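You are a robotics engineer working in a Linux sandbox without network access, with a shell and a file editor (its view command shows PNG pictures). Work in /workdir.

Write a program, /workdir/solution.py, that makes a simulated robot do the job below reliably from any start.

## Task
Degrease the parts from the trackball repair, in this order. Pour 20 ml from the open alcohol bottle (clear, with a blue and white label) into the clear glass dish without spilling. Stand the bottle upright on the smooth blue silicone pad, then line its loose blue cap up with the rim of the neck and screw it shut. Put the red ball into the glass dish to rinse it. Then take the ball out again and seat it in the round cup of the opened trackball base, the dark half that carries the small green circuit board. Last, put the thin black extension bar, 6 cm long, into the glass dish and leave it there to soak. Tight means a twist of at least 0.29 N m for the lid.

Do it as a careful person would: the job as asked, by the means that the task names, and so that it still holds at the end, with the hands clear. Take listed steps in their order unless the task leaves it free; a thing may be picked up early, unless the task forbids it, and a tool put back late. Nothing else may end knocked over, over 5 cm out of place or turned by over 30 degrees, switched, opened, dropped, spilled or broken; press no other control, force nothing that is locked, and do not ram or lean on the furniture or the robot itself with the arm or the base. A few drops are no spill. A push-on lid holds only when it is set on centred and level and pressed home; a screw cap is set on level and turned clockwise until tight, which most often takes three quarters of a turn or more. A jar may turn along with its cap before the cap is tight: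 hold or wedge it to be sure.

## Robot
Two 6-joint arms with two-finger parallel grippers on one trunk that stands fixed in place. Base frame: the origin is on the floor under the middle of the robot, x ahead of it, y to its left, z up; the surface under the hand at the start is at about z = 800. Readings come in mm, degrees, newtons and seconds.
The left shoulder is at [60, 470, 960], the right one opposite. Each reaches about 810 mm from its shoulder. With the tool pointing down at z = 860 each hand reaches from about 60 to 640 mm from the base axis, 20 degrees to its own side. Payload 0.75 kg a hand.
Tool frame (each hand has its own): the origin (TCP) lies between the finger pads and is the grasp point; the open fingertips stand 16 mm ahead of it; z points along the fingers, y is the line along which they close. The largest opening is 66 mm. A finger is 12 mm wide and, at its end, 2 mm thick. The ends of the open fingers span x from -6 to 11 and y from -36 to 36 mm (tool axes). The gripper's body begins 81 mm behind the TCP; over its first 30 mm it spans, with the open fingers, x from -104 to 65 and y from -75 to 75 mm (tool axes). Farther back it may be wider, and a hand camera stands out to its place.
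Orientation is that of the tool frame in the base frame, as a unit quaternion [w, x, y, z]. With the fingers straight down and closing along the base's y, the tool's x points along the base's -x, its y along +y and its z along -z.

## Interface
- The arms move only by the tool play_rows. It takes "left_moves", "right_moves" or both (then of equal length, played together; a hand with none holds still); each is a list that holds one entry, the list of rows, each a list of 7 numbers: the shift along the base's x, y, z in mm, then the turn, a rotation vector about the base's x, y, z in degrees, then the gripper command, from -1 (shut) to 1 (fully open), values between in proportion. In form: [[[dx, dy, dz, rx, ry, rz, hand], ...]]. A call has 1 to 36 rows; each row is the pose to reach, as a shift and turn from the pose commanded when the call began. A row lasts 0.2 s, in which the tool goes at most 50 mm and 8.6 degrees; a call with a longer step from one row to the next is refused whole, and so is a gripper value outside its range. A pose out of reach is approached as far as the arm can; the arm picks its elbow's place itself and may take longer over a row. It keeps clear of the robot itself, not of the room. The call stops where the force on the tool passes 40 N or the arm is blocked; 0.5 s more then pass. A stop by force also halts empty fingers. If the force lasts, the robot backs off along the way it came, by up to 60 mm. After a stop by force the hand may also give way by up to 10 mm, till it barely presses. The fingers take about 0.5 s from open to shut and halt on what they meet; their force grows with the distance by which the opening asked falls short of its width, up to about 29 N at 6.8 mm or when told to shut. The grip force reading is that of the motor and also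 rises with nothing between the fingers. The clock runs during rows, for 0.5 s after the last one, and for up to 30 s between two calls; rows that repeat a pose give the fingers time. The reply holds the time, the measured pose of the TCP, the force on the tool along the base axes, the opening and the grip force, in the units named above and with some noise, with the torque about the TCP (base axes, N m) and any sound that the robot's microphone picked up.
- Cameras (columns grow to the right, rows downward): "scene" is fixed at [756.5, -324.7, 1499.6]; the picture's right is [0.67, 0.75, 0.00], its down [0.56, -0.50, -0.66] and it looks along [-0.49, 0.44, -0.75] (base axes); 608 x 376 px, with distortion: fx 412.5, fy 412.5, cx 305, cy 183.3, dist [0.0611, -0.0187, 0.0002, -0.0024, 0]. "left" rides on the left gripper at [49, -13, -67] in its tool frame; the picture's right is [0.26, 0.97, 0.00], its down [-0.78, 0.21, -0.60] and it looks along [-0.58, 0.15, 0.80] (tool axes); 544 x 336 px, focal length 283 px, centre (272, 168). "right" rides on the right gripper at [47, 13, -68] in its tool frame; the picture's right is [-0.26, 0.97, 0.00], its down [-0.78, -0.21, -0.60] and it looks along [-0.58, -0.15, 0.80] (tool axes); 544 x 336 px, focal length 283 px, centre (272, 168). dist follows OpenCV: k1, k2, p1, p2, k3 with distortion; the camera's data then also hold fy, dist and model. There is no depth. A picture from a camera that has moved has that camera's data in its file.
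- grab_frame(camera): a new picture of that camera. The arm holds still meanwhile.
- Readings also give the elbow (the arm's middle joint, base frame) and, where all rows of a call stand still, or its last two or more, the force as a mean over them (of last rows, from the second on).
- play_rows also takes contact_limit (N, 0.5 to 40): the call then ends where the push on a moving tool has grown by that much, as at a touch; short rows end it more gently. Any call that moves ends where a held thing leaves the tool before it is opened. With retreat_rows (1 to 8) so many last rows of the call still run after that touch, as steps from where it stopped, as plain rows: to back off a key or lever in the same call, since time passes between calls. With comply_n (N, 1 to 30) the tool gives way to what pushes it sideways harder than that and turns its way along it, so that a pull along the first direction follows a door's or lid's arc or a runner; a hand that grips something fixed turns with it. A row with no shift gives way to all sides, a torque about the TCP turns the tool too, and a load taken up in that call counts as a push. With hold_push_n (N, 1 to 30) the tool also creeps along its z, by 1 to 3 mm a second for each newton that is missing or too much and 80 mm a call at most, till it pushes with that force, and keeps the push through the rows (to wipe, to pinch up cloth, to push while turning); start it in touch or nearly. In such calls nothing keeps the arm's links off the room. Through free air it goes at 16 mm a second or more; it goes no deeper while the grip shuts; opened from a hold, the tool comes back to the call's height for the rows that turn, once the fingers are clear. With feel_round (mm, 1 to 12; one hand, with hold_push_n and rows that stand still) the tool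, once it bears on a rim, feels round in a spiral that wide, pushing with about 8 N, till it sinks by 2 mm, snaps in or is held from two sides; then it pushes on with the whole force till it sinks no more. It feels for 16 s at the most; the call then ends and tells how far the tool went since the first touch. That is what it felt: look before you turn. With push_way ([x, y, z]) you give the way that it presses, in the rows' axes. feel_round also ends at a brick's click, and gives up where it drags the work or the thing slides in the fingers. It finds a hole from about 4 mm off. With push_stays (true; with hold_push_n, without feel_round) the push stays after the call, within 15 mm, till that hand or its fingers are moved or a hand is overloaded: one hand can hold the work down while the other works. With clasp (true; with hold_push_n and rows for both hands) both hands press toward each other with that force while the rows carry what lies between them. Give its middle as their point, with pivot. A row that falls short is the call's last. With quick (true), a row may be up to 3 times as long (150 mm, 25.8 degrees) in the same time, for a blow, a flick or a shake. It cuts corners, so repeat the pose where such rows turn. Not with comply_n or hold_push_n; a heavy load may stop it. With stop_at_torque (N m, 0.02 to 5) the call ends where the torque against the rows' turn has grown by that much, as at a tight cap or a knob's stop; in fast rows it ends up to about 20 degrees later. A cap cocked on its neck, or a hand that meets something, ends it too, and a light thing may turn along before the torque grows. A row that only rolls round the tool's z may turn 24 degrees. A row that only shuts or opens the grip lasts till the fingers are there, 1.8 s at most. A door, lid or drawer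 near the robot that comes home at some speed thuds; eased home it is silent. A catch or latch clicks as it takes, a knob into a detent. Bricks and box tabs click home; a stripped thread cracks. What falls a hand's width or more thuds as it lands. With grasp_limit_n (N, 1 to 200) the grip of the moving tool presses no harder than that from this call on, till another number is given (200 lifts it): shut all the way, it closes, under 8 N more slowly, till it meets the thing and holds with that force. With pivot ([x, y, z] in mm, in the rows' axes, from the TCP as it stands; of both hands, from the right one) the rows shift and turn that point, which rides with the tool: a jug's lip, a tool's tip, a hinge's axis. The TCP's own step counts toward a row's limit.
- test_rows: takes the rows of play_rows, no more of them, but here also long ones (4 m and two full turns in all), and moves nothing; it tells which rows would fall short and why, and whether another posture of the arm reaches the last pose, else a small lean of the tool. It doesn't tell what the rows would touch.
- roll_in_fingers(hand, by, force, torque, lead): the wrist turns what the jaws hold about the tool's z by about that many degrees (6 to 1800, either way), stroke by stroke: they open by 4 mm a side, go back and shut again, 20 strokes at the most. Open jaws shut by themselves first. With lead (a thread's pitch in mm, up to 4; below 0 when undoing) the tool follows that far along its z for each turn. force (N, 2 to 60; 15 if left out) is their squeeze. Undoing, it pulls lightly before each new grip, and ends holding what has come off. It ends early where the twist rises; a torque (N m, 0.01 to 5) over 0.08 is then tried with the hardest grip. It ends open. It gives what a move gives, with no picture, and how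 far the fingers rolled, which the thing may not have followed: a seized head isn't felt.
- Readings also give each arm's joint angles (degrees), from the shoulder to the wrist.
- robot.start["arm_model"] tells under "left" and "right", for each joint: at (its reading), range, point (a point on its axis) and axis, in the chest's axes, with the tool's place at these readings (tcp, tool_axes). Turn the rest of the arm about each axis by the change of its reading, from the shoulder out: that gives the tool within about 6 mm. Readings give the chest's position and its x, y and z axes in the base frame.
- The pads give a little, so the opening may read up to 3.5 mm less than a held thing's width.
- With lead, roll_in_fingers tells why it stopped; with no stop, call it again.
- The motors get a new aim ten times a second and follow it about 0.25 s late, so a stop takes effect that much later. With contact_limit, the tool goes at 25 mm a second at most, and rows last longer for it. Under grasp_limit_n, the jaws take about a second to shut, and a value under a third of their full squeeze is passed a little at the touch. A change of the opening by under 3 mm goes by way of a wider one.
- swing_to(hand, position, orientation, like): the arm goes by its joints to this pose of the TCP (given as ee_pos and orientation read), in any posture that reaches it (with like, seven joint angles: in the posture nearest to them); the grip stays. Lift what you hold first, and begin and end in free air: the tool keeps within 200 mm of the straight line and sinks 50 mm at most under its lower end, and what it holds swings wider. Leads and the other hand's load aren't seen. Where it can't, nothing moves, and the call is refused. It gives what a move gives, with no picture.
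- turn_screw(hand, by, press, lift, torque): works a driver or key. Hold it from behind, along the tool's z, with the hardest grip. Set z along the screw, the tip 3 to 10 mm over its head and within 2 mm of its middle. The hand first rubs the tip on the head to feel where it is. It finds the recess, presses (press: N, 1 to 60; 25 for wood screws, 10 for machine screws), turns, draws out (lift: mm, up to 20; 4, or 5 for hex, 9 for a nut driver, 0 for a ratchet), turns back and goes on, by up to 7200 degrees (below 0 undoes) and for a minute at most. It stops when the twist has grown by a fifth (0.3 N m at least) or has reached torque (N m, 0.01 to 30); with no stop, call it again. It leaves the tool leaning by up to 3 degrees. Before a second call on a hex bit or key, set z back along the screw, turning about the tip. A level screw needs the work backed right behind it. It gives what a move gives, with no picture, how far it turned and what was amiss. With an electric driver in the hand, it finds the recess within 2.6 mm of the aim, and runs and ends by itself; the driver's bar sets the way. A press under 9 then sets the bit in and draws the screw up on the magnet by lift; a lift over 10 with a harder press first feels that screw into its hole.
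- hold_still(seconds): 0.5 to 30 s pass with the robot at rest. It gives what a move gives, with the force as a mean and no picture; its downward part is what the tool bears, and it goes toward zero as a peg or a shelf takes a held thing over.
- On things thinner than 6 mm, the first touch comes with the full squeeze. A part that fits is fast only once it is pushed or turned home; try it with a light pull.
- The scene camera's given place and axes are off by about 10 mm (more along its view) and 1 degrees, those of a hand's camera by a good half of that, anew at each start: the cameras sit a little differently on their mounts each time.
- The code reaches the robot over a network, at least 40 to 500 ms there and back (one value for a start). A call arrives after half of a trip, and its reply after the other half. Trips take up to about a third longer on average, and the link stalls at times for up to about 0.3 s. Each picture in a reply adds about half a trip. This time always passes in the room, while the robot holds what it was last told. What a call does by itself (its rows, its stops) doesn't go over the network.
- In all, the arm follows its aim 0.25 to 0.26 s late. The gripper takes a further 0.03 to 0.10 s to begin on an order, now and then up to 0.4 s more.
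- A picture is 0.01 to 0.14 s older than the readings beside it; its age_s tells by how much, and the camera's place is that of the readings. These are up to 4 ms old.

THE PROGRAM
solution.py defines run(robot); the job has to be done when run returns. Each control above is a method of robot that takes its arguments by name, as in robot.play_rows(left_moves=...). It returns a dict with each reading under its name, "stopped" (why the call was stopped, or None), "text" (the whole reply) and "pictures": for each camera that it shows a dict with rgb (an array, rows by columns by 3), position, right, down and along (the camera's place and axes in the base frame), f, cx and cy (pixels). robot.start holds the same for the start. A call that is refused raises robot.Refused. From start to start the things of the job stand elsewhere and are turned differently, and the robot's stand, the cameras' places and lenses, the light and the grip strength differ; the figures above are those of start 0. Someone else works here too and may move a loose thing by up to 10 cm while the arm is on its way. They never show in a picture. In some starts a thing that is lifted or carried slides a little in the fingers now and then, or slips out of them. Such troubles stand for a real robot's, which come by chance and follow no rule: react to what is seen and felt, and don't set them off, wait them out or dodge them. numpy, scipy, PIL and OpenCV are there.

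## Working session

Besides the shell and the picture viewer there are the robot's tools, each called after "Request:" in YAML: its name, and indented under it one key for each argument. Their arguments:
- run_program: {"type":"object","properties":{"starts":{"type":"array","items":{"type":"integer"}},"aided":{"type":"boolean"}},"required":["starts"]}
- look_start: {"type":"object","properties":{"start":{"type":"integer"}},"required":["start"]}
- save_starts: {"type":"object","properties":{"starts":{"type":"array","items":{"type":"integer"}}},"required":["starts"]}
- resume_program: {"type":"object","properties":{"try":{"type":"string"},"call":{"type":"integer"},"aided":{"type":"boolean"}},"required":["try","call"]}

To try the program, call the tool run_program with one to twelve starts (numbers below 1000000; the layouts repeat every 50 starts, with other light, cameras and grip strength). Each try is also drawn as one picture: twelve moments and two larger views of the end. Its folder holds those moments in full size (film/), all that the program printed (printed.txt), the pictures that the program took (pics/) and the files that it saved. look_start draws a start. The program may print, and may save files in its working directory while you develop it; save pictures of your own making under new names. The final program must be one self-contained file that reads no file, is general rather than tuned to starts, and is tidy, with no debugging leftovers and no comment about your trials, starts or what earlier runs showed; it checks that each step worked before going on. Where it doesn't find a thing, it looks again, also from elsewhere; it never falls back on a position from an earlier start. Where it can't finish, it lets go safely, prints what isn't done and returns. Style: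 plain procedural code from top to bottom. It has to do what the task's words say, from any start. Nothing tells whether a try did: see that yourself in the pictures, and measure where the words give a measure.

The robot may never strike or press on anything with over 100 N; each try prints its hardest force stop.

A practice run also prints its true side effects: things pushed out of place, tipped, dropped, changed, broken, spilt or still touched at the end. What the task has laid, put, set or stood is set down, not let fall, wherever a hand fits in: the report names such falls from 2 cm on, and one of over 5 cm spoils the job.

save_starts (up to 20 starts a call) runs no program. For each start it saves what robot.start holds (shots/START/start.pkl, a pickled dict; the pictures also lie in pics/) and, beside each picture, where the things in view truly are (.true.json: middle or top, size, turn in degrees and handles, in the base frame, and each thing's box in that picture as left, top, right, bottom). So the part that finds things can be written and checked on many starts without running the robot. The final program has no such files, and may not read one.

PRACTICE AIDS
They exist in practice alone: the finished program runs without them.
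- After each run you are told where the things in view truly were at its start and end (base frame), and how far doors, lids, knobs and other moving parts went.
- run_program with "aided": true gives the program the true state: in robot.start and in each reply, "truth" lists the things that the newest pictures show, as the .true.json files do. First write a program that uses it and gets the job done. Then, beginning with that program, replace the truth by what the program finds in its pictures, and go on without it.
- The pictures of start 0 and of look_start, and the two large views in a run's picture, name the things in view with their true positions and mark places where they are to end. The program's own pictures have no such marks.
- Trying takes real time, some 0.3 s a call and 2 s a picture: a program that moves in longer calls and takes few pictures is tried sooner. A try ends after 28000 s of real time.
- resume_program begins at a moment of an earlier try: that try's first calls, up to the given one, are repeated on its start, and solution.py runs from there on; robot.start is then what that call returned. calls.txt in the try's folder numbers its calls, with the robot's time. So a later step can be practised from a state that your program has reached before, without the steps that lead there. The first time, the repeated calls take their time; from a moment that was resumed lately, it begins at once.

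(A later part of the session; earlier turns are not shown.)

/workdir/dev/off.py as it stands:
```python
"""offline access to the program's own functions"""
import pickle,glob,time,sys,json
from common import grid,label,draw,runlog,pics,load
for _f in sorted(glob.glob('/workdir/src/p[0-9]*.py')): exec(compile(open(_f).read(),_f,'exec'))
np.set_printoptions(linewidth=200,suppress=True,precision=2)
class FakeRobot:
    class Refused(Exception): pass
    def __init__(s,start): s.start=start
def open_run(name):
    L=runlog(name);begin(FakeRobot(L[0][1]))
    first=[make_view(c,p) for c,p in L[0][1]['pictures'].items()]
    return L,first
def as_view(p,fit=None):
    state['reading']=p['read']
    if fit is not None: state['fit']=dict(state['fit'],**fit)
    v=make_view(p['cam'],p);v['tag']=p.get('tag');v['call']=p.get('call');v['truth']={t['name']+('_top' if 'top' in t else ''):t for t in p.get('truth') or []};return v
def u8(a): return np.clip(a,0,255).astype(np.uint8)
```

```bash
cd /workdir && cat src/p5_pour.py src/p6_cap.py src/p7_parts.py dev/hooks.py
```

```text
# ---------------------------------------------------------------- pouring

DOSE, RESERVE = 20.0, 3.5
BORE, BOTTLE_FLOOR = 21.0, 1.5
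LIP_HEAD = 2.3  # how far the liquid stands over the lip when the flow has died down
WINDOW = 86.0  # the gap between the ends of the label
ROUND, LEVELS = np.arange(0, 360, 3.0), np.arange(28, 70, 0.2)


def within(angles, middle, half):
    return abs((angles - middle + 180) % 360 - 180) < half


def unrolled(view, heights):
    """The bottle's wall as a picture (rows are heights, columns go round), and which columns show."""
    foot = place_of("bottle")
    pixels = project(view, foot + np.array([circle(BOTTLE_RADIUS - 0.7, height, ROUND) for height in heights]))
    shown = within(ROUND, heading_of(view["place"] - foot), 60) & (sample(view["free"], pixels).min(0) > 0.99)
    return sample(view["rgb"], pixels), shown


def window_votes(view):
    """For each direction round the bottle, how well a gap in the label there agrees with a view."""
    wall, shown = unrolled(view, np.linspace(BAND[0] + 3, BAND[1] - 3, 4))
    bare = np.where(np.median(tint(wall, BLUE), 0) < 0.17, 1, -1) * shown
    return np.array([bare[within(ROUND, middle, WINDOW / 2)].sum() for middle in ROUND])


def level_votes(view, window):
    """For each height, the signs of the liquid's rim: a straight bright line, or an edge with light above it."""
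    wall, shown = unrolled(view, LEVELS)
    shown &= within(ROUND, window, WINDOW / 2 - 5)
    if shown.sum() < 7:
        return 0
    light = np.log(wall[:, shown].mean(2) + 10)
    edge, line = (gaussian_filter1d(light - light.mean(0), 2.5, axis=0, order=k) for k in (1, 2))
    return np.maximum(np.percentile(edge - 5 * line, 30, axis=1), 0) * min(shown.sum() / 14, 1)


def level_plans(target, headings):
    """Poses from which a hand's camera looks at the bottle's side, a little from above."""
    for heading in headings:
        eye = target + 165 * about_z(heading) @ about_y(-22)[:, 0]
        for lean, swing in ((34, 0), (24, 0), (50, 0), (50, 25), (50, -25)):
            axes = facing(heading + 180 + swing, lean)
            for side in ("right", "left"):
                mount, mount_axes = state["mount"][side]
                x, y, z = (target - eye) @ axes @ mount_axes
                if abs(x) < 0.55 * z and -0.4 * z < y < 0.15 * z:
                    yield side, [(eye - axes @ mount, axes)], heading


def measure_fill():
    """How many ml the standing bottle holds, read through the gap in its label."""
    target = locate("bottle") + 50 * UP
    windows, levels, tried = np.zeros(len(ROUND)), np.zeros(len(LEVELS)), []
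    for lead in (3.5, 3, 2.5, 2.2, 2, 1.8, 1.6):
        window = state.get("window", bearing("right", target) + 180)
        headings = sorted(window + np.array([0, 20, -20, 35, -35, 50, -50, 58, -58, 66, -66, 75, -75]),
                          key=lambda heading: within(np.array(tried), heading, 12).sum())
        side, (pose,), heading = choose(level_plans(target, headings))
        park(OTHER[side])
        set_opening(side, OPENING)
        travel(side, *pose)
        view = look(side)
        confirm(view, "bottle")
        tried.append(heading)
        windows += window_votes(view)
        state["window"] = ROUND[windows.argmax()]
        levels += level_votes(view, state["window"])
        level = LEVELS[levels.argmax()]
        if levels.max() > max(0.006, lead * levels[abs(LEVELS - level) > 3].max()):
            return np.pi * BORE**2 * (level - BOTTLE_FLOOR) / 1000
    raise Trouble("the level in the bottle cannot be read")


def tilt_that_leaves(volume):
    """The tilt at which the bottle can hold no more than so many ml."""
    heights = np.arange(BOTTLE_FLOOR, BOTTLE_HEIGHT, 0.1)
    bores = np.interp(heights, [70, 75, 80, 90, 93], [BORE, 20, 17.5, 12, 10.2])
    tilts = np.radians(np.arange(92, 45, -0.25))[:, None]
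    depths = ((BOTTLE_HEIGHT - heights) * np.cos(tilts) + LIP_HEAD) / np.sin(tilts) - bores[-1]
    wet = np.clip(depths / bores, -1, 1)
    volumes = (bores**2 * (np.arccos(-wet) + wet * np.sqrt(1 - wet**2))).sum(1) * 0.1 / 1000
    return np.interp(volume, volumes, np.degrees(tilts[:, 0]))


def take_bottle(lean):
    """Grasp the bottle from the side, by choice with the fingers at this lean, and lift it."""
    place = locate("bottle") + MIDDLE["bottle"] * UP
    poses = [(place, facing(bearing("right", place) + swing, lean))
             for lean in (lean, 55, 64, 72, 45) for swing in (30, 25, 35, 20, 45, 15, 55, 10, 65, -30, -45)]
    _, (_, (place, axes)) = choose((("right", [approach(*pose), pose]) for pose in poses), but=["bottle"])
    state["things"]["bottle"] = place_of("bottle"), about_z(heading_of(axes[:, 2]))
    grasp("right", "bottle", place, axes)
    lift("right", 30)
    check_hold("right")


def tipping(mouth, heading, tilt, lift=30.0):
    """The tool pose that tips the held bottle toward a heading, its mouth over a place and its heel at a height."""
    axes = about_z(heading) @ about_y(tilt)
    height = TABLE + lift + BOTTLE_HEIGHT * axes[2, 2] - BOTTLE_RADIUS * axes[2, 0]
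    middle = at_height(mouth, height) - (BOTTLE_HEIGHT - MIDDLE["bottle"]) * axes[:, 2]
    return holding_at("right", middle, axes @ state["held"]["right"]["pose"][1].T)


def bottle_now():
    """The held bottle's mouth, heading and tilt."""
    foot, axes = held_pose("right")
    heading = heading_of(np.cross(axes[:, 1], UP))
    return foot + BOTTLE_HEIGHT * axes[:, 2], heading, np.degrees(np.arctan2(-axes[2, 0], axes[2, 2]))


def bottle_path(*stations):
    """Tool poses that take the held bottle through stations (mouth, heading, tilt)."""
    return [tipping(*(a + (b - a) * share for a, b in zip(start, end)))
            for start, end in zip((bottle_now(), *stations), stations) for share in np.linspace(0, 1, 7)[1:]]


def pour_plans(dish):
    """The heading changes only while the bottle is tipped, when the wrist is well bent."""
    for swing in (0, 10, -10, 20, -20, 30, -30):
        heading = bearing("left", dish) + 90 + swing
        mouth = dish - 8 * about_z(heading)[:, 0]
        path = bottle_path((mouth, bottle_now()[1], 45), (mouth, heading, 55), (mouth, heading, 65))
        yield "right", path + [tipping(mouth, heading, 85)], mouth, heading


def stand_plans(middle, pulls):
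    mouth, _, tilt = bottle_now()
    for pull in pulls:
        foot = middle + pull * unit(at_height(SHOULDER["right"] - middle, 0))
        for swing in (30, 25, 35, 20, 45, 15, 55, 10, 0):
            heading = bearing("right", foot) + swing
            path = bottle_path((mouth, heading, min(tilt, 45)), (foot, heading, 0))
            yield "right", path + [tipping(foot, heading, 0, 0)], foot, heading


def stand_bottle(middle, pulls=(15, 30)):
    """Stand the held bottle on the bench, by one of the pulls nearer to the shoulder than a place."""
    _, path, foot, heading = choose(stand_plans(middle, pulls), but=["bottle"])
    move("right", path[:-1], 15, 4)
    check_hold("right")
    state["window"] += heading - heading_of(state["held"]["right"]["from"][1][:, 2])
    set_down("right", foot + MIDDLE["bottle"] * UP, tipping(foot, heading, 0)[1])
    release("right")
    draw_back("right")


def watch_tilt():
    """See with both hands' cameras how the bottle really lies; the view from the side counts most."""
    check_hold("right")
    held, tool_axes = held_pose("right"), tool_pose("right")[1]
    seen, support, _ = fit_pose(look("left"), "bottle", held, [3, 1, 3, 0.3, 4, 0.3], tool_axes, (6, 3, 1.5, 1))
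    if support < 0.2:
        raise Trouble("the bottle's tilt cannot be seen")
    axes = turn(0.25 * turn_between(seen[1], held[1])) @ seen[1]
    note_hold("right", (grip_point("bottle", seen) - MIDDLE["bottle"] * axes[:, 2], axes))
    return bottle_now()[2]


def tip_out(dish, tilt):
    """Tip the held bottle over the dish to a tilt, wait for the flow to die down, and tip it back."""
    _, path, mouth, heading = choose(pour_plans(dish), but=["bottle"])
    move("right", path[:-1], 15, 4)
    target = at_height(mouth - 45 * about_z(heading)[:, 0], TABLE + 55)
    _, (pose,) = choose((("left", [aiming("left", target, facing(heading - 90 + swing, lean), distance)])
                         for swing in (-22, -10, 0, 15) for distance in (215, 245, 275) for lean in (34, 42)), but=["bottle"])
    travel("left", *pose)
    mouth = mouth + confirm(look("left"), "dish")
    for stage in (tilt - 9, tilt - 2.5, tilt - 0.8, tilt):
        move("right", [tipping(mouth, heading, step) for step in np.linspace(watch_tilt(), stage, 13)[1:]], 5, 0.6)
    seen = []
    for _ in range(4):
        order("hold_still", seconds=3)
        seen.append(watch_tilt())
        state["tipped"] = np.mean(seen[-2:])
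        if seen[-1] > tilt + 0.7:
            break
        if seen[-1] < tilt - 0.25 and len(seen) < 3:
            move("right", [tipping(mouth, heading, tilt)], 5, 0.3)
    move("right", [tipping(mouth, heading, 60)], 10, 3)
    park("left")


def pour():
    """Pour a little less than the dose, read the level, and top up by tipping as much further as is missing."""
    for _ in range(5):
        fill = measure_fill()
        rest = state.setdefault("rest", fill - DOSE)
        on_pad = apart(place_of("bottle"), place_of("pad")) < 60
        if fill < rest + (2 if on_pad else 1):
            print("Poured %.1f ml." % (rest + DOSE - fill))
            return
        if "tipped" in state:
            tilt = state["tipped"] + tilt_that_leaves(rest) - tilt_that_leaves(fill)
            stand = at_height(locate("pad"), MAT), (15, 30)
        else:
            tilt = tilt_that_leaves(rest + RESERVE)
            stand = at_height(place_of("bottle"), TABLE), (0, 15, -15)
        dish = locate("dish")
        take_bottle(np.clip(apart(dish, SHOULDER["right"]) / 5 - 40, 57, 72))
        tip_out(dish, tilt)
        stand_bottle(*stand)
    raise Trouble("too little comes out of the bottle")


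def stand_on_pad():
    """Make sure that the bottle stands well within the pad."""
    for _ in range(3):
        pad = locate("pad")
        if apart(locate("bottle"), pad) < 37:
            return
        take_bottle(60)
        stand_bottle(at_height(pad, MAT))
    raise Trouble("the bottle does not stay on the pad")


# ---------------------------------------------------------------- the cap

CAP_DEPTH = 12.0  # how far the cap's middle is held ahead of the grasp point
CAP_SEAT = BOTTLE_HEIGHT - 10  # where its rim rests on the thread
THREAD_PITCH = 3.0
TIGHT = 0.29


def take_cap():
    locate("cap", "left")
    point = grip_point("cap")
    turns = [facing(bearing("left", point) + swing, lean, roll)
             for lean in (0, 8, 15, 22, 30, 38) for swing, roll in ((0, 0), (30, 0), (-30, 0), (70, 0), (-70, 0))]
    poses = [(point - CAP_DEPTH * axes[:, 2], axes) for axes in turns]
    _, (_, pose) = choose((("left", [approach(*pose), pose]) for pose in poses), GRIP_OPENING["cap"], ["cap"])
    grasp("left", "cap", *pose)
    lift("left", 15)
    check_hold("left")


def steady_bottle():
    """Hold the standing bottle with nearly level fingers, which leaves room for the other hand above."""
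    foot = place_of("bottle")
    turns = [facing(bearing("right", foot) + swing, 85) for swing in (25, 32, 18, 40, -25, -35, 50)]
    poses = [(foot + 67 * UP + 3 * axes[:, 2], axes) for axes in turns]
    _, (_, pose) = choose((("right", [approach(*pose), pose]) for pose in poses), but=["bottle", "cap"])
    grasp("right", "bottle", *pose)


def cap_over_neck(height):
    """The left hand's pose that holds the cap level on the bottle's axis, its rim at a height over the foot."""
    foot, axes = held_pose("right")
    relative = state["held"]["left"]["pose"][1]
    tool_axes = about_z(bearing("left", foot) + 15 - heading_of(np.cross(relative[1], UP))) @ relative.T
    return holding_at("left", foot + (height + MIDDLE["cap"]) * axes[:, 2], tool_axes)


def line_up():
    """See in one picture where the cap sits in the fingers and where the neck is below it."""
    check_hold("left")
    view = look("left")
    fingers = robot_parts(view, ["left"])
    (rim, axes), _, _ = fit_pose(mask_view(view, fingers), "cap", held_pose("left"), [3, 3, 3, 1, 5, 0], tool_pose("left")[1])
    note_hold("left", (rim, axes))
    pose, support, _ = fit_pose(mask_view(view, fingers + [rim + CAP @ axes.T], 9), "neck",
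                                (held_pose("right")[0], np.eye(3)), [3, 3, 0, 0, 0, 0], reaches=(4, 2, 1, 1))
    if support < 0.25:
        raise Trouble("the neck cannot be seen under the cap")
    note_hold("right", pose)


def set_cap_on():
    """Line the held cap up with the rim of the neck and lower it, circling if it rests on the rim."""
    travel("left", *cap_over_neck(BOTTLE_HEIGHT + 24), speed=20)
    for _ in range(4):
        move("left", [cap_over_neck(BOTTLE_HEIGHT + 16)], 6)
        line_up()
        for height in (11, 7, 3):
            move("left", [cap_over_neck(BOTTLE_HEIGHT + height)], 3)
        for radius in (0, 1.7, 3):
            place, axes = cap_over_neck(BOTTLE_HEIGHT - 3.5)
            ring = circle(radius, 0, np.arange(0, 390 * bool(radius), 30))
            move("left", [(place + step, axes) for step in ring] + [cap_over_neck(BOTTLE_HEIGHT - 6)], 3, free=False)
            if (held_pose("left")[0] - held_pose("right")[0])[2] < BOTTLE_HEIGHT - 3 and grips("left", "cap"):
                move("left", [cap_over_neck(CAP_SEAT - 1.5)], 3, free=False)
            if (held_pose("left")[0] - held_pose("right")[0])[2] < BOTTLE_HEIGHT - 5.5:
                release("left")
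                state["turned"] = 0
                return
        move("left", [cap_over_neck(BOTTLE_HEIGHT + 24)], 8)
    raise Trouble("the cap does not go onto the neck")


def twist():
    return state["reading"]["left_wrist_torque"][2]


def screw_stroke(middle):
    """Take a fresh grip on the cap and turn it clockwise as far as the wrist goes. True once it is tight."""
    def hand(angle, press=0.0):
        sunk = THREAD_PITCH * min(state.setdefault("turned", 0), 300) / 360
        return middle + (CAP_DEPTH - sunk - press) * UP, facing(bearing("left", middle) + 148 - angle)

    move("left", [(hand(0)[0], about_z(angle) @ facing(bearing("left", middle))) for angle in
                  np.linspace(-read_joints("left")[5], 158, 8)], 10, 8)
    settle("left", *hand(-8), 1.0)
    move("left", [hand(0)])
    idle = twist()
    set_opening("left", 0)
    if not grips("left", "cap"):
        raise Trouble("the cap is not on the neck")
    angle, firm = 0, 0
    while angle < 305 and twist() - idle < 1.65 * TIGHT and firm < 4:
        step = 3 if twist() - idle > 0.3 * TIGHT else 10
        angle += step
        state["turned"] += step
        move("left", [hand(angle, 2.5)], 10, 8, free=False)
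        firm = firm + 1 if twist() - idle > 1.2 * TIGHT else 0
    tight = twist() - idle > 1.2 * TIGHT
    move("left", [hand(angle - 1)], free=False)
    set_opening("left", GRIP_OPENING["cap"])
    return tight


def cap_on_bottle():
    """The cap's height over the bottle's foot and its tilt, if it is seen on the neck."""
    foot = locate("bottle")
    side, (pose,) = choose(("right", [aiming("right", foot + 90 * UP, facing(bearing("right", foot) + swing, lean), 175)])
                           for swing in (0, 20, -20) for lean in (25, 35))
    park("left")
    travel(side, *pose)
    view = look(side)
    confirm(view, "bottle")
    foot = place_of("bottle")
    if np.median(tint(sample(view["rgb"], project(view, foot + circle(7, BOTTLE_HEIGHT - 1))), BLUE)) < 0.15:
        return None
    (rim, axes), _, _ = fit_pose(view, "cap", (foot + CAP_SEAT * UP, np.eye(3)), [0.5, 0.5, 3, 4, 4, 0])
    return rim[2] - foot[2], np.degrees(np.arccos(min(axes[2, 2], 1)))


def screw_cap():
    if cap_on_bottle() is None:
        take_cap()
        waiting = place_of("bottle") + 130 * unit(at_height(SHOULDER["left"] - place_of("bottle"), 0))
        travel("left", at_height(waiting, TRAVEL_HEIGHT), tool_pose("left")[1], speed=20)
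    steady_bottle()
    if "left" in state["held"]:
        set_cap_on()
    foot, axes = held_pose("right")
    middle = foot + (CAP_SEAT + MIDDLE["cap"]) * axes[:, 2]
    if apart(tool_pose("left")[0], middle) > 30:
        set_opening("left", GRIP_OPENING["cap"])
        travel("left", middle + 40 * UP, facing(bearing("left", middle)))
    if not any(screw_stroke(middle) for _ in range(3)):
        raise Trouble("the cap does not tighten")
    state["things"].pop("cap", None)
    park("left")
    release("right")
    draw_back("right")
    seat = cap_on_bottle()
    if seat is None or seat[0] > CAP_SEAT + 1.5 or seat[1] > 7:
        raise Trouble("the cap does not sit square on the neck")


# ---------------------------------------------------------------- the ball and the bar

DISH_FLOOR = 4.0
BALL_DEPTH = 10.0  # how far the ball's middle is held ahead of the grasp point


def tip_drop(axes, ahead):
    """How far the fingertips reach below a point that lies so far ahead of the grasp point."""
    return (16 - ahead) * -axes[2, 2] + 6 * abs(axes[2, 0])


def ball_plans(side, point):
    for lean in (0, 10, 20, 28, 35, 41, 46, 50, 54):
        for swing in (0, 35, -35, 70, -70):
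            axes = facing(bearing(side, point) + swing, lean)
            pose = point - BALL_DEPTH * axes[:, 2], axes
            yield side, [pose, approach(*pose), (pose[0] + 30 * UP, axes)], lean


def move_ball(goal, target):
    """Take the ball to a point over a target with the hand that reaches both most easily."""
    point = grip_point("ball")
    options = [[best_plan(ball_plans(side, end), GRIP_OPENING["ball"], ["ball"]) for end in (point, goal + 10 * UP)]
               for side in ("right", "left")]
    options = [option for option in options if all(plan for plan, _ in option)]
    if not options:
        raise Trouble("no hand reaches both the ball and the %s" % target)
    (pick, _), (put, _) = max(options, key=lambda option: min(room - plan[2] / 4 for plan, room in option))
    side, axes = pick[0], put[1][0][1]
    grasp(side, "ball", *pick[1][0])
    lift(side, 28)
    carry(side, goal + 42 * UP - 60 * at_height(axes[:, 2], 0), axes)
    goal = goal + confirm(look(side), target)
    if target == "base":
        goal = goal + (tip_drop(axes, BALL_DEPTH) + 0.5) * UP
    move(side, [holding_at(side, goal + 28 * UP, axes)], 15)
    set_down(side, goal, axes)
    release(side)
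    draw_back(side)
    locate(target, side)
    locate("ball", side)


def in_dish(name):
    place, axes = state["things"][name]
    return length((place + SOLIDS[name] @ axes.T - place_of("dish"))[:, :2]).max() < DISH_RADIUS + 3


def in_cup():
    return length(place_of("ball") - place_of("base") - CUP_FLOOR * UP) < 9


def rinse_ball():
    dish = locate("dish")
    locate("ball")
    if not in_dish("ball"):
        move_ball(dish + (DISH_FLOOR + BALL_RADIUS) * UP, "dish")
    if not in_dish("ball"):
        raise Trouble("the ball is not in the dish")


def seat_ball():
    base = locate("base")
    locate("ball")
    if not in_cup():
        move_ball(base + (CUP_FLOOR + BALL_RADIUS) * UP, "base")
    if not in_cup():
        raise Trouble("the ball is not in the cup")


def bar_plans(side):
    """Grasps across the bar. The fingers may meet it a little askew, and then turn it as they close."""
    place, bar_axes = state["things"]["bar"]
    choices = [(lean, skew, roll) for lean in range(0, 46, 5) for skew in (0, 9, -9, 18, -18) for roll in (0, 12, -12, 24, -24)]
    for lean, skew, roll in sorted(choices, key=lambda choice: np.abs(choice) @ [1, 0.7, 0.4]):
        for end in (0, 180):
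            axes = facing(heading_of(bar_axes[:, 0]) + end + skew + roll, lean, roll)
            pose = place + tip_drop(axes, 13) * UP - 13 * axes[:, 2], axes
            yield side, [pose, approach(*pose), (pose[0] + 45 * UP, axes)]


def laying_plans(side, point):
    relative = state["held"][side]["pose"][1]
    for swing in (-30, 0, -50, 30, -70, 50, 70):
        axes = about_z(bearing(side, point) + swing - heading_of(np.cross(relative[1], UP))) @ relative.T
        pose = holding_at(side, point, axes)
        yield side, [pose, approach(*pose), (pose[0] + 40 * UP, axes)]


def move_bar(goal):
    side, ((place, axes), *_) = choose(bar_plans("right"), GRIP_OPENING["bar"])
    grasp(side, "bar", place - 1.5 * UP, axes)
    along = unit(np.cross(axes[:, 1], UP))
    bar_axes = np.c_[along, axes[:, 1], np.cross(along, axes[:, 1])]
    note_hold(side, (grip_point("bar", held_pose(side)) - BAR_RADIUS * bar_axes[:, 2], bar_axes))
    lift(side, 20)
    check_hold(side)
    axes = choose(laying_plans(side, goal), GRIP_OPENING["bar"])[1][0][1]
    carry(side, goal + 35 * UP, axes)
    set_down(side, goal + confirm(look(side), "dish"), axes)
    release(side)
    draw_back(side)
    locate("dish", side)
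    locate("bar", side)


def soak_bar():
    dish = locate("dish")
    locate("bar")
    if not in_dish("bar"):
        move_bar(dish + (DISH_FLOOR + BAR_RADIUS) * UP)
    if not in_dish("bar"):
        raise Trouble("the bar is not in the dish")


# ---------------------------------------------------------------- the job

def put_back(side):
    """Set down what a hand holds where it was taken from."""
    name, (point, axes) = state["held"][side]["name"], state["held"][side]["from"]
    if grips(side, name) and length(grip_point(name, held_pose(side)) - point) > 8:
        if name == "bottle":
            return stand_bottle(point - MIDDLE[name] * UP, (0, 15))
        carry(side, point + 30 * UP, axes)
        set_down(side, point, axes)
    release(side)
    draw_back(side)


def clear_hands():
    """Let go of everything safely and park both arms."""
    for side in SIDES:
        if side not in state["held"]:
            set_opening(side, max(state["opening"][side], gap(side) + 15))
    park("left")
    for side in ("right", "left"):
        if side in state["held"]:
            put_back(side)
        park(side)
        set_opening(side, OPENING)


def attempt(step, tries):
    """Try a step until it works. Returns None, or what went wrong the last time."""
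    for _ in range(tries):
        try:
            return step()
        except (Trouble, state["robot"].Refused) as trouble:
            reason = str(trouble)
            print("Setback: %s." % reason)
            if step is not clear_hands and attempt(clear_hands, 3):
                break
    return reason


def run(robot):
    begin(robot)
    steps = [("look over the bench", survey),
             ("pour 20 ml into the glass dish", pour),
             ("stand the bottle on the pad", stand_on_pad),
             ("screw the cap shut", screw_cap),
             ("rinse the ball in the dish", rinse_ball),
             ("seat the ball in the trackball's cup", seat_ball),
             ("leave the bar in the dish", soak_bar),
             ("take the hands clear", clear_hands)]
    for number, (_, step) in enumerate(steps):
        reason = attempt(step, 5)
        if reason:
            print("Not done, because %s: %s." % (reason, "; ".join(what for what, _ in steps[number:])))
            return
    print("The job is done.")

# ======================= development hooks =======================
import pickle, time, traceback
LOG=[];OUT=open('out.txt','w')
def say(*a): print(*a,file=OUT,flush=True)
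def f(v,fm='%.1f'): return '['+' '.join(fm%x for x in np.ravel(v))+']'
_order=order
import copy,os
STATES={}
def order(name,**kw):
    STATES[NCALL[0]]=pickle.dumps(({k:v for k,v in state.items() if k not in('robot','reading','views','map')},{k:v for k,v in state['reading'].items() if k not in('pictures','truth','text')},TRUTH))
    r=_order(name,**kw)
    if r.get('truth'):
        for t in r['truth']: TRUTH[t['name']+('_top' if 'top' in t else '')]=t
    NCALL[0]+=1
    if name=='grab_frame':
        cam=kw['camera'];p=dict(r['pictures'][cam]);p.update(cam=cam,tag=TAG[0],truth=r.get('truth'),call=NCALL[0],
            read={k:v for k,v in state['reading'].items() if k not in('pictures','truth','text')},fit={s:v.copy() for s,v in state['fit'].items()})
        LOG.append(('pic',p))
    else: LOG.append((name,kw,{k:v for k,v in r.items() if k!='pictures'}))
    extra={k:v for k,v in r.items() if not (k.startswith(('left_','right_','chest')) or 'joints allow' in k or k in('stopped','text','truth','pictures','time_s','taken','stops so far'))}
    if r['stopped'] or extra: say('  !!',NCALL[0],name,r['stopped'] or '',extra)
    return r
TRUTH={};TAG=[''];NCALL=[0]
def snap(cam,tag=''):
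    TAG[0]=tag;order('grab_frame',camera=cam);TAG[0]=''
def tc(n): t=TRUTH[n];return np.array(t.get('centre') or t['top'],float)
def tell(*names):
    for n in names: say('  T',NCALL[0],state['reading']['time_s'],{k:v for k,v in TRUTH.get(n,{}).items() if k not in('size','box')})
def where(side,p=None,R=None,tag=''):
    a,B=tool_pose(side);q=read_joints(side)
    say('  @',NCALL[0],tag,side,f(a),*(['err',f(a-p),f(turn_between(R,B))] if p is not None else []),'q',f(q,'%.0f'),'lag',f(joints_near(side,*state['aim'][side],q)-q,'%.2f'),'F',f(state['reading'][side+'_wrist_force']),'M',f(state['reading'][side+'_wrist_torque'],'%.2f'),'gap',gap(side))
CAL0={'left':np.array([0.57, -0.22, 0.38, -1.81, -0.92, -2.65, -1.29, 1.41, 0.75, -5.6, -2.3, -9.17, -0.08, -0.21, -0.0]),
 'right':np.array([-1.03, -0.61, 0.71, 3.33, -1.79, 1.77, -2.62, -1.5, 2.23, 1.57, 7.61, 2.64, -0.11, -0.51, 0.03])}
_run=globals().get('run')
def run(robot):
    LOG.append(('start',robot.start))
    for t in robot.start.get('truth') or []: TRUTH[t['name']+('_top' if 'top' in t else '')]=t
    try:
        if 'exp' in globals(): begin(robot);exp(robot)
        else: _run(robot)
    except Exception: say(traceback.format_exc());print('EXCEPTION',traceback.format_exc()[-200:])
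    finally: pickle.dump(LOG,open('log.pkl','wb'));pickle.dump(STATES,open('states.pkl','wb'))
def go(side,p,R,speed=35,spin=7,n=0,tag='',**kw):
    p=np.array(p,float);glide(side,[(p,R)],speed,spin,**kw);where(side,p,R,tag)
    if n: settle(side,p,R,n);where(side,p,R,'  settled')
def restore(runname,call):
    st,rd,tr=pickle.loads(pickle.load(open('/workdir/runs/%s/states.pkl'%runname,'rb'))[call])
    state.update(st);TRUTH.update(tr);NCALL[0]=call
    if 'time_s' not in state['reading']: state['reading']=rd

_fit=fit_pose
NAMES={'neck':('alcohol bottle',54),'bottle':('alcohol bottle',54),'dish':('glass dish',11),'cap':('lid',8),'ball':('red trackball ball',17),'pad':('blue silicone pad_top',3),'bar':('black extension bar',3.7),'base':("trackball's ball cup_top",4)}
def fit_pose(views,name,pose,*a,**k):
    r=_fit(views,name,pose,*a,**k);p,R=r[0];n,h=NAMES[name];c=p+h*R[:,2]
    say('  fit',NCALL[0],name,views['camera'][0],f(c),'moved',f(c-pose[0]-h*pose[1][:,2]),'tilt %.1f'%np.degrees(np.arccos(min(R[2,2],1))),'sup %.2f vis %.2f'%r[1:],*(['err',f(c-tc(n)),'T',TRUTH[n].get('tilt')] if n in TRUTH else []))
    return r
_search=search
def search(views,name,*a):
    r=_search(views,name,*a);say('  search',NCALL[0],name,len(views),' '.join('%.2f%s'%(s,f(p[0][:2],'%.0f')) for s,p in r));return r
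_best=best_plan
def best_plan(*a,**k):
    r=_best(*a,**k)
    if r[1]<COMFORT: say('  room %.1f'%r[1],r[0] and r[0][0],traceback.extract_stack()[-2].name,traceback.extract_stack()[-3].name)
    return r
def _wrap(name,show=lambda r:r):
    g=globals()[name]
    def w(*a,**k):
        say('>',NCALL[0],state['reading']['time_s'],name,*[x for x in a if isinstance(x,str)]);old=TAG[0];TAG[0]=name
        try: r=g(*a,**k)
        except Trouble as t: say('  TROUBLE',NCALL[0],name,t);raise
        finally: TAG[0]=old
        o=show(r)
        if o is not None: say('<',name,o)
        return r
    globals()[name]=w
def _t(*ns): return ' '.join('%s%s/%s/%s'%(n,f(tc(NAMES[n][0]),'%.0f'),TRUTH[NAMES[n][0]].get('tilt'),TRUTH[NAMES[n][0]].get('yaw')) for n in ns if NAMES[n][0] in TRUTH)
for _n in 'survey pour measure_fill take_bottle tip_out stand_bottle stand_on_pad screw_cap take_cap steady_bottle cap_on_bottle rinse_ball seat_ball soak_bar put_back clear_hands carry'.split(): _wrap(_n)
_tip=tip_out
def tip_out(d,t): say('  aim tilt %.2f'%t);_tip(d,t);say('  tipped %.2f'%state['tipped'])
_wrap('watch_tilt',lambda r:'%.2f kin %.2f'%(bottle_now()[2],np.degrees(np.arccos((tool_pose('right')[1]@state['held']['right']['from'][1].T)[2,2]))));_wrap('set_cap_on',lambda r:_t('cap','bottle'));_wrap('screw_stroke',lambda r:'%s %s %s %s'%(r,state['turned'],_t('cap','bottle'),f([e[2]['left_wrist_torque'][2] for e in LOG[-45:] if e[0]=='play_rows'],'%.2f')))
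_grasp=grasp
def grasp(side,name,p,R):
    say('> grasp',side,name,'lean %.0f swing %.0f'%(np.degrees(np.arccos(-R[2,2])),heading_of(np.cross(R[:,1],UP))-bearing(side,p)));TAG[0]='grasp'
    try: _grasp(side,name,p,R)
    finally: where(side,p,R);say('   ',_t(name))
_release=release
def release(side):
    n=state['held'][side]['name'];where(side);a=_t(n);_release(side);say('< release',a,'->',_t(n))
```

```bash
cd /workdir/dev && ls && cat bar.py && echo ------- && cat dl.py && echo ------- && cat ev.py && echo ------ && cat ds.py && echo ----- && cat sub.py s.py v.sh mk.sh at.py; cat t.py
```

```text
at.py
ba0.py
ba1.py
bar.py
common.py
data.py
det.py
dl.py
ds.py
e1.py
e2.py
e3.py
e4.py
e5.py
e6.py
e7.py
e8.py
e9.py
ev.py
fr0.py
hooks.py
kin0.py
lev.py
lev2.py
lib0.py
lib1.py
lib2.py
mk.sh
obs.py
off.py
out.sh
pours.py
s.py
sh.py
slip.py
sub.py
t.py
t2.py
tr.py
v.sh
vol.py
from ds import *
import off,multiprocessing as mp
cv2.setNumThreads(1)
V=[dict(v,rgb=u8(v['rgb']),free=v['free'].astype(np.uint8)) for n in ('bar','base','cap') for v in views(n,['spot']) if 'bar' in v['truth'] and v['camera']!='scene' and visible(v,'bar')>.97]
def ncc(view,area,mm,L,W,sig,ch):
    pts=plane((area[0]-50,area[1]+50),MAT+3,1.0);px=project(view,pts)
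    rgb=cv2.morphologyEx(sample(view['rgb'],px),cv2.MORPH_OPEN,cv2.getStructuringElement(cv2.MORPH_ELLIPSE,(mm,mm)))
    g=np.float32(-np.log(rgb[...,1]+10)) if ch==0 else np.float32(-np.sqrt(rgb[...,1])/4) if ch==1 else -rgb[...,1]/70
    free=np.float32(sample(view['free'],px)>.99);out=[]
    grid_=plane(([-45,-45],[46,46]),0,1.0)
    for yaw in range(0,180,5):
        x,y,_=np.moveaxis(abs(grid_@about_z(yaw)),-1,0)
        win=np.float32((x<L)&(y<W));t=blur((x<29)&(y<3.9),sig)*win
        F=lambda im,k:cv2.filter2D(im*free,-1,k/win.sum())
        n=F(free,win)+1e-6;mg=F(g,win)/n;mt=F(free,t)/n
        out.append((F(g,t)/n-mg*mt)/np.sqrt(np.maximum(F(g*g,win)/n-mg*mg,0.002)*np.var(t[win>0]))*(n>.8))
    return np.array(out)[:,50:-50,50:-50]
def job(a):
    o=[]
    for v in V:
        c=v['truth']['bar'];v=dict(v,rgb=np.float32(v['rgb']),free=np.float32(v['free']))
        S=ncc(v,(c[:2]-140,c[:2]+140),*a).max(0);t=S[126:154,126:154].max();S[110:170,110:170]=0
        o.append([t,S.max(),c[0]<500,unit(v['place']-c)[2]])
    o=np.array(o);return '%s true %s dish %s false %s wins %.2f'%(a,pc(o[:,0]),pc(o[o[:,2]>0,0]),pc(o[:,1],(50,95,100)),np.mean(o[:,0]>o[:,1]))+str(o[o[:,0].argsort()[:3]].round(2).tolist())
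A=eval(sys.argv[1])
for r in mp.Pool(2).imap(job,A): print(r,flush=True)
-------
"""collect observer pictures of all pours -> /tmp/dl.pkl"""
from at import *
import re,os
D=pickle.load(open('/tmp/dl.pkl','rb')) if os.path.exists('/tmp/dl.pkl') else {}
for d in sorted(glob.glob('/workdir/runs/0[12]*')):
    r=d.split('/')[-1]
    if r<'019' or r in D: continue
    L,_=open_run(r);S=pickle.load(open(d+'/states.pkl','rb'));T=open(d+'/out.txt').read().split('\n')
    P={e[1]['call']:e[1] for e in L if e[0]=='pic'};pours=[];fill0=None;fill=None
    for i,l in enumerate(T):
        if l.startswith('< measure_fill'):
            fill=float(l.split()[2]);fill0=fill0 or fill
            if pours and pours[-1]['after'] is None: pours[-1]['after']=fill0-fill
        if re.match(r'> \d+ \S+ tip_out',l): pours.append(dict(before=fill0-fill,after=None,views=[]))
        if l.startswith('< watch_tilt'):
            c=int(T[i-1].split()[1]);st,rd,tr=pickle.loads(S[c]);state.update(st);v=as_view(P[c])
            v['rgb']=u8(v['rgb']);v['free']=v['free'].astype(np.uint8);v.update(t=P[c]['read']['time_s'],tilt=float(l.split()[2]),kin=float(l.split()[4]),dish=st['things']['dish'],bottle=held_pose('right'));v.pop('truth');pours[-1]['views'].append(v)
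    D[r]=[p for p in pours if p['views']]
pickle.dump(D,open('/tmp/dl.pkl','wb'))
def ready(v): return dict(v,rgb=np.float32(v['rgb']),free=np.float32(v['free']))
-------
"""ev.py names: support of true and of displaced poses"""
from ds import *
import off
rng=np.random.default_rng(0)
for n in sys.argv[1:]:
    for kind in ('spot','confirm','held','obs'):
        o=[];tags=[]
        for v in views(n,[kind]):
            c=v['truth'][n]
            if kind=='spot':
                if visible(v,n)<.8 or v['camera']=='scene': continue
                s,p=search([v],n,(c[:2]-16,c[:2]+16))[0];args=([8,8,1,0,0,8],)
            else: s,p=1,v['pose'];args=([3,3,3 if n=='ball' else .5,0,0,3],) if kind=='confirm' else ([5,1.5,5,.7,8,.7],v['tool'][1],(7,4,2,1.5))
            q,sup,sh=fit_pose(v,n,p,*args)
            if length(grip_point(n,p)-c-NAMES[n][1]*UP)>16: continue
            d=circle(rng.uniform(25,70),0,[rng.uniform(0,360)])[0] if kind in('spot','confirm') else p[1][:,0 if n=='bar' else 2]*rng.choice([-1,1])*rng.uniform(15,25)
            w,ws,wsh=fit_pose(v,n,(p[0]+d,p[1]),*args)
            o.append([s,sup,sh,ws*(length(w[0]-q[0])>6)*(wsh>.15),*(grip_point(n,q)-grip_point(n,p))]);tags.append('%s:%d'%(v['run'].replace('_start','/'),v['call']))
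        if o:
            o=np.array(o);print(n,kind,len(o),'score',pc(o[:,0]),'sup',pc(o[:,1]),'vis',pc(o[:,2]),'wrong',pc(o[:,3],(90,98,100)),'moved',o[:,4:].std(0).round(1),[tags[k] for k in o[:,1].argsort()[:3]])
------
"""dataset of the views in which each thing was fitted: /tmp/ds/<name>/<run>.pkl"""
from at import *
import os,re
def build():
  for d in sorted(glob.glob('/workdir/runs/0*')):
    r=d.split('/')[-1]
    if r<'019' or os.path.exists('/tmp/ds/pad/%s.pkl'%r) or not os.path.exists(d+'/states.pkl'): continue
    L,_=open_run(r);S=pickle.load(open(d+'/states.pkl','rb'));P={e[1]['call']:e[1] for e in L if e[0]=='pic'};out={n:[] for n in PATTERNS};seen=set();gauge=None
    for l in open(d+'/out.txt'):
        w=l.split()
        if len(w)<3 or w[0] not in('fit','search') or w[2] not in out or (w[1],w[2]) in seen or int(w[1]) not in P: continue
        c,n=int(w[1]),w[2];seen.add((w[1],n))
        if P[c]['tag']=='survey': continue
        st,rd,tr=pickle.loads(S[c-1]);state.update(st);v=as_view(P[c]);tr.update(v['truth']);v['truth']={k:foot(tr,k) for k in NAMES if NAMES[k][0] in tr};v['yaw']=tr[NAMES[n][0]].get('yaw');v['tilt']=tr[NAMES[n][0]].get('tilt')
        side=[s for s,h in st['held'].items() if h['name']==n]
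        v['kind']='spot' if w[0]=='search' else ('held' if side[0]==v['camera'] else 'obs') if side else 'confirm'
        if v['kind']=='confirm':
            mask_view(v,robot_parts(v,SIDES)+[held_pose(s)[0]+SOLIDS[h['name']]@held_pose(s)[1].T for s,h in st['held'].items()])
        v['pose']=held_pose(side[0]) if side else st['things'].get(n);v['tool']=tool_pose(side[0]) if side else None;v['run']=r
        v['rgb']=u8(v['rgb']);v['free']=v['free'].astype(np.uint8)
        if sum(x['kind']==v['kind'] for x in out[n])<9: out[n].append(v)
    for n,V in out.items(): os.makedirs('/tmp/ds/'+n,exist_ok=True);pickle.dump(V,open('/tmp/ds/%s/%s.pkl'%(n,r),'wb'))
def views(n,kind,run='*'):
    for f in sorted(glob.glob('/tmp/ds/%s/%s.pkl'%(n,run))):
        for v in pickle.load(open(f,'rb')):
            if v['kind'] in kind: yield dict(v,rgb=np.float32(v['rgb']),free=np.float32(v['free']))
def visible(v,n):
    c=v['truth'][n];return np.mean(np.concatenate([sample(v['free'],project(v,c+p@about_z(90*(n=='bar')).T)) for p,_ in edges_of(n,v['place']-c)]))
pc=lambda x,q=(0,5,50):np.percentile(x,q).round(2)
if __name__=='__main__': build()
-----
def sub(p,a,b):
    p='/workdir/'+p;s=open(p).read();assert s.count(a)==1,(p,s.count(a),a);open(p,'w').write(s.replace(a,b))
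"""s.py runs... : troubles with context, pushes of things, pour"""
import sys,re,glob,pickle,numpy as np
def short(l):
    l=re.sub(r' lag \[[^]]*\]','',l);l=re.sub(r'(fit \d+ \w+ \w+) \[[^]]*\]',r'\1',l)
    for x in ('np.float64',' tilt 0.0',' vis 1.00',' T None'): l=l.replace(x,'')
    return l.strip()[:200]
for pat in sys.argv[1:]:
  for d in sorted(glob.glob('/workdir/runs/%s*'%pat),key=lambda d:int(d.split('start')[1])):
    L=open(d+'/out.txt').read().split('\n');print('==',d.split('/')[-1],' '.join(l for l in open(d+'/printed.txt').read().split('\n') if not l.startswith('Setback'))[:70],*[l[13:] for l in L if l.startswith('< watch')][-1:])
    seen={}
    for i,l in enumerate(L):
        if ('TROUBLE' in l and 'TROUBLE' not in L[i-1] and 'TROUBLE' not in L[i-3]) or '!!' in l or 'Error' in l:
            key=' '.join(l.split()[2:]);seen[key]=seen.get(key,0)+1
            if seen[key]<=1:
                ctx=[x for x in L[max(i-4,0):i] if x.split() and x.split()[0] in('fit','room','search')][-1:]
                print('  ',short(l),'<=',*map(short,ctx))
    if any(v>1 for v in seen.values()): print('   repeats',[(k[:30],v) for k,v in seen.items() if v>1])
    G=pickle.load(open(d+'/log.pkl','rb'));last={};ev=[]
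    marks=[(int(l.split()[1]),l.split()[3]) for l in L if re.match(r'> \d+ ',l)]
    for c,e in enumerate(G):
        r=e[1] if e[0] in('pic','start') else e[2]
        for t in r.get('truth') or []:
            n=t['name']
            if 'centre' not in t or n not in('glass dish','trackball base','battery tester','small white dish','blue silicone pad','trackball top shell','grey and purple screwdriver','green grid mat'): continue
            p=np.array(t['centre'])
            if n in last and np.linalg.norm(p-last[n])>2.5: ev.append('%d %s %s %s'%(c,[m for k,m in marks if k<c][-1],n,(p-last[n]).astype(int)));last[n]=p
            last.setdefault(n,p)
    if ev: print('   moved:','; '.join(ev[:8]))
#!/bin/bash
# v.sh run from-regex to-regex : shortened log
sed -n "/$2/,/$3/p" /workdir/runs/$1/out.txt | grep -v "search" | sed -e 's/ lag \[[^]]*\]//' -e 's/np.float64//g' -e 's/ tilt 0.0//' -e 's/ vis 1.00//' -e 's/ T None//' -e 's/\(fit [0-9]* [a-z]* [a-z]*\) \[[^]]*\]/\1/' | cut -c1-${4:-330}
#!/bin/bash
cd /workdir; cat src/p[0-9]*.py dev/hooks.py ${1:+dev/$1} > solution.py; python3 -m py_compile solution.py
from data import *
def at(run,call):
    """state just before the given picture call, and that picture's view"""
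    L,first=open_run(run)
    st,rd,tr=pickle.loads(pickle.load(open('/workdir/runs/%s/states.pkl'%run,'rb'))[call-1])
    state.update(st)
    p=[e[1] for e in L if e[0]=='pic' and e[1]['call']==call][0]
    v=as_view(p);tr.update(v['truth']);v['truth']=tr
    return v
def overlay(v,name,pose,s=3,crop=None,mask=True,found=True,reach=1.5):
    im=u8(v['rgb']*((0.6+0.4*v['free'][...,None]) if mask else 1));im=cv2.resize(im,None,fx=s,fy=s,interpolation=cv2.INTER_CUBIC)
    p,R=pose
    for pts,col in edges_of(name,(v['place']-p)@R):
        X=p+pts@R.T;uv=project(v,X)
        n,t,c,sh=find_edge(v,X,col,reach)
        for a,nn,tt,cc in zip(uv,n,t,c):
            cv2.circle(im,tuple(np.int32((a+.5)*s)),1,(255,255,0) if cc>.5 else (255,0,0),-1)
    if crop:
        c=np.int32((project(v,(p+MIDDLE[name]*R[:,2])[None])[0])*s);w,h=crop
        im=np.pad(im,((h,h),(w,w),(0,0)));c=np.clip(c,0,[v['rgb'].shape[1]*s,v['rgb'].shape[0]*s]);im=im[c[1]+h//2:c[1]+h+h//2,c[0]+w//2:c[0]+w+w//2]
    return im
from at import *
for r in ('021_start4','021_start15','021_start0'):
    L,_=open_run(r)
    P=[(i,e[1]) for i,e in enumerate(L) if e[0]=='pic' and e[1]['tag']=='watch_tilt'][:2]
    for i,p in P: print(i,p['read']['time_s'],L[P[0][0]-1][2]['time_s'],[k for k in p if k not in('rgb','truth','read','fit')],p.get('age_s'),[k for k in p['read'] if not k.startswith(('left','right','chest'))],p['read'].get('taken'))
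```

```bash
cd /workdir/dev && cat data.py && cat t2.py | head -60; ls -la /tmp/dl.pkl /tmp/ds; nproc; free -g | head -2
```

```text
from off import *
NAMES={'bottle':('alcohol bottle',54),'dish':('glass dish',11),'cap':('lid',8),'ball':('red trackball ball',17),'pad':('blue silicone pad_top',3),'bar':('black extension bar',4),'base':("trackball's ball cup_top",4)}
def foot(tr,n):
    t=tr[NAMES[n][0]];return np.array(t.get('centre') or t['top'],float)-[0,0,NAMES[n][1]]
def run_views(name,keep=lambda p:True):
    L,first=open_run(name);P=[e[1] for e in L if e[0]=='pic'];fit=P[-1]['fit']
    tr={t['name']+('_top' if 'top' in t else ''):t for t in L[0][1].get('truth') or []}
    V=[]
    for e in L[1:]:
        for t in (e[1] if e[0]=='pic' else e[2]).get('truth') or []: tr[t['name']+('_top' if 'top' in t else '')]=t
        if e[0]=='pic' and keep(e[1]): v=as_view(e[1],fit);v['truth']=dict(tr);v['read']=e[1]['read'];V.append(v)
    return V
R14=['014_start%d'%s for s in range(2,8)]
from at import *
import json
L,_=open_run('020_start19');S=pickle.load(open('/workdir/runs/020_start19/states.pkl','rb'))
st,rd,tr=pickle.loads(S[50]);state.update(st);state['fit']={k:np.zeros(15) for k in state['fit']}
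def truth(s):
    T={}
    for f in glob.glob('/workdir/shots/%d/**/*.true.json'%s,recursive=True):
        J=json.load(open(f))
        for t in (J if isinstance(J,list) else J['things']): T[t['name']+('_top' if 'top' in t else '')]=t
    return T
for s in list(range(0,40,2))+[-3,-19,-5]:
    T=truth(abs(s))
    if not T: continue
    state['things']={n:(foot(T,n),np.eye(3)) for n in PATTERNS}
    if s<0: p=place_of('pad');state['things']['bottle']=(p+15*unit(at_height(SHOULDER['right']-p,0))+3*UP,np.eye(3))
    t=place_of('bottle')+50*UP;row=''
    for h in range(-180,180,10):
        p,room=best_plan(level_plans(t,[h]));row+='.' if p is None else p[0][0].upper() if room>10 else p[0][0]
    print(s,t[:2].round(),place_of('dish')[:2].round(),row)
-rw-r--r-- 1 agent agent 207235049 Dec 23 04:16 /tmp/dl.pkl

/tmp/ds:
total 36
drwxr-xr-x 9 agent agent 4096 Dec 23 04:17 .
drwxrwxrwt 5 root  root  4096 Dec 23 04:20 ..
drwxr-xr-x 2 agent agent 4096 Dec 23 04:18 ball
drwxr-xr-x 2 agent agent 4096 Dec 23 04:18 bar
drwxr-xr-x 2 agent agent 4096 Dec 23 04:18 base
drwxr-xr-x 2 agent agent 4096 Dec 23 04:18 bottle
drwxr-xr-x 2 agent agent 4096 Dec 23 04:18 cap
drwxr-xr-x 2 agent agent 4096 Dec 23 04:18 dish
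drwxr-xr-x 2 agent agent 4096 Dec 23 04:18 pad
2
               total        used        free      shared  buff/cache   available
Mem:               3           0           2           0           1           3
```

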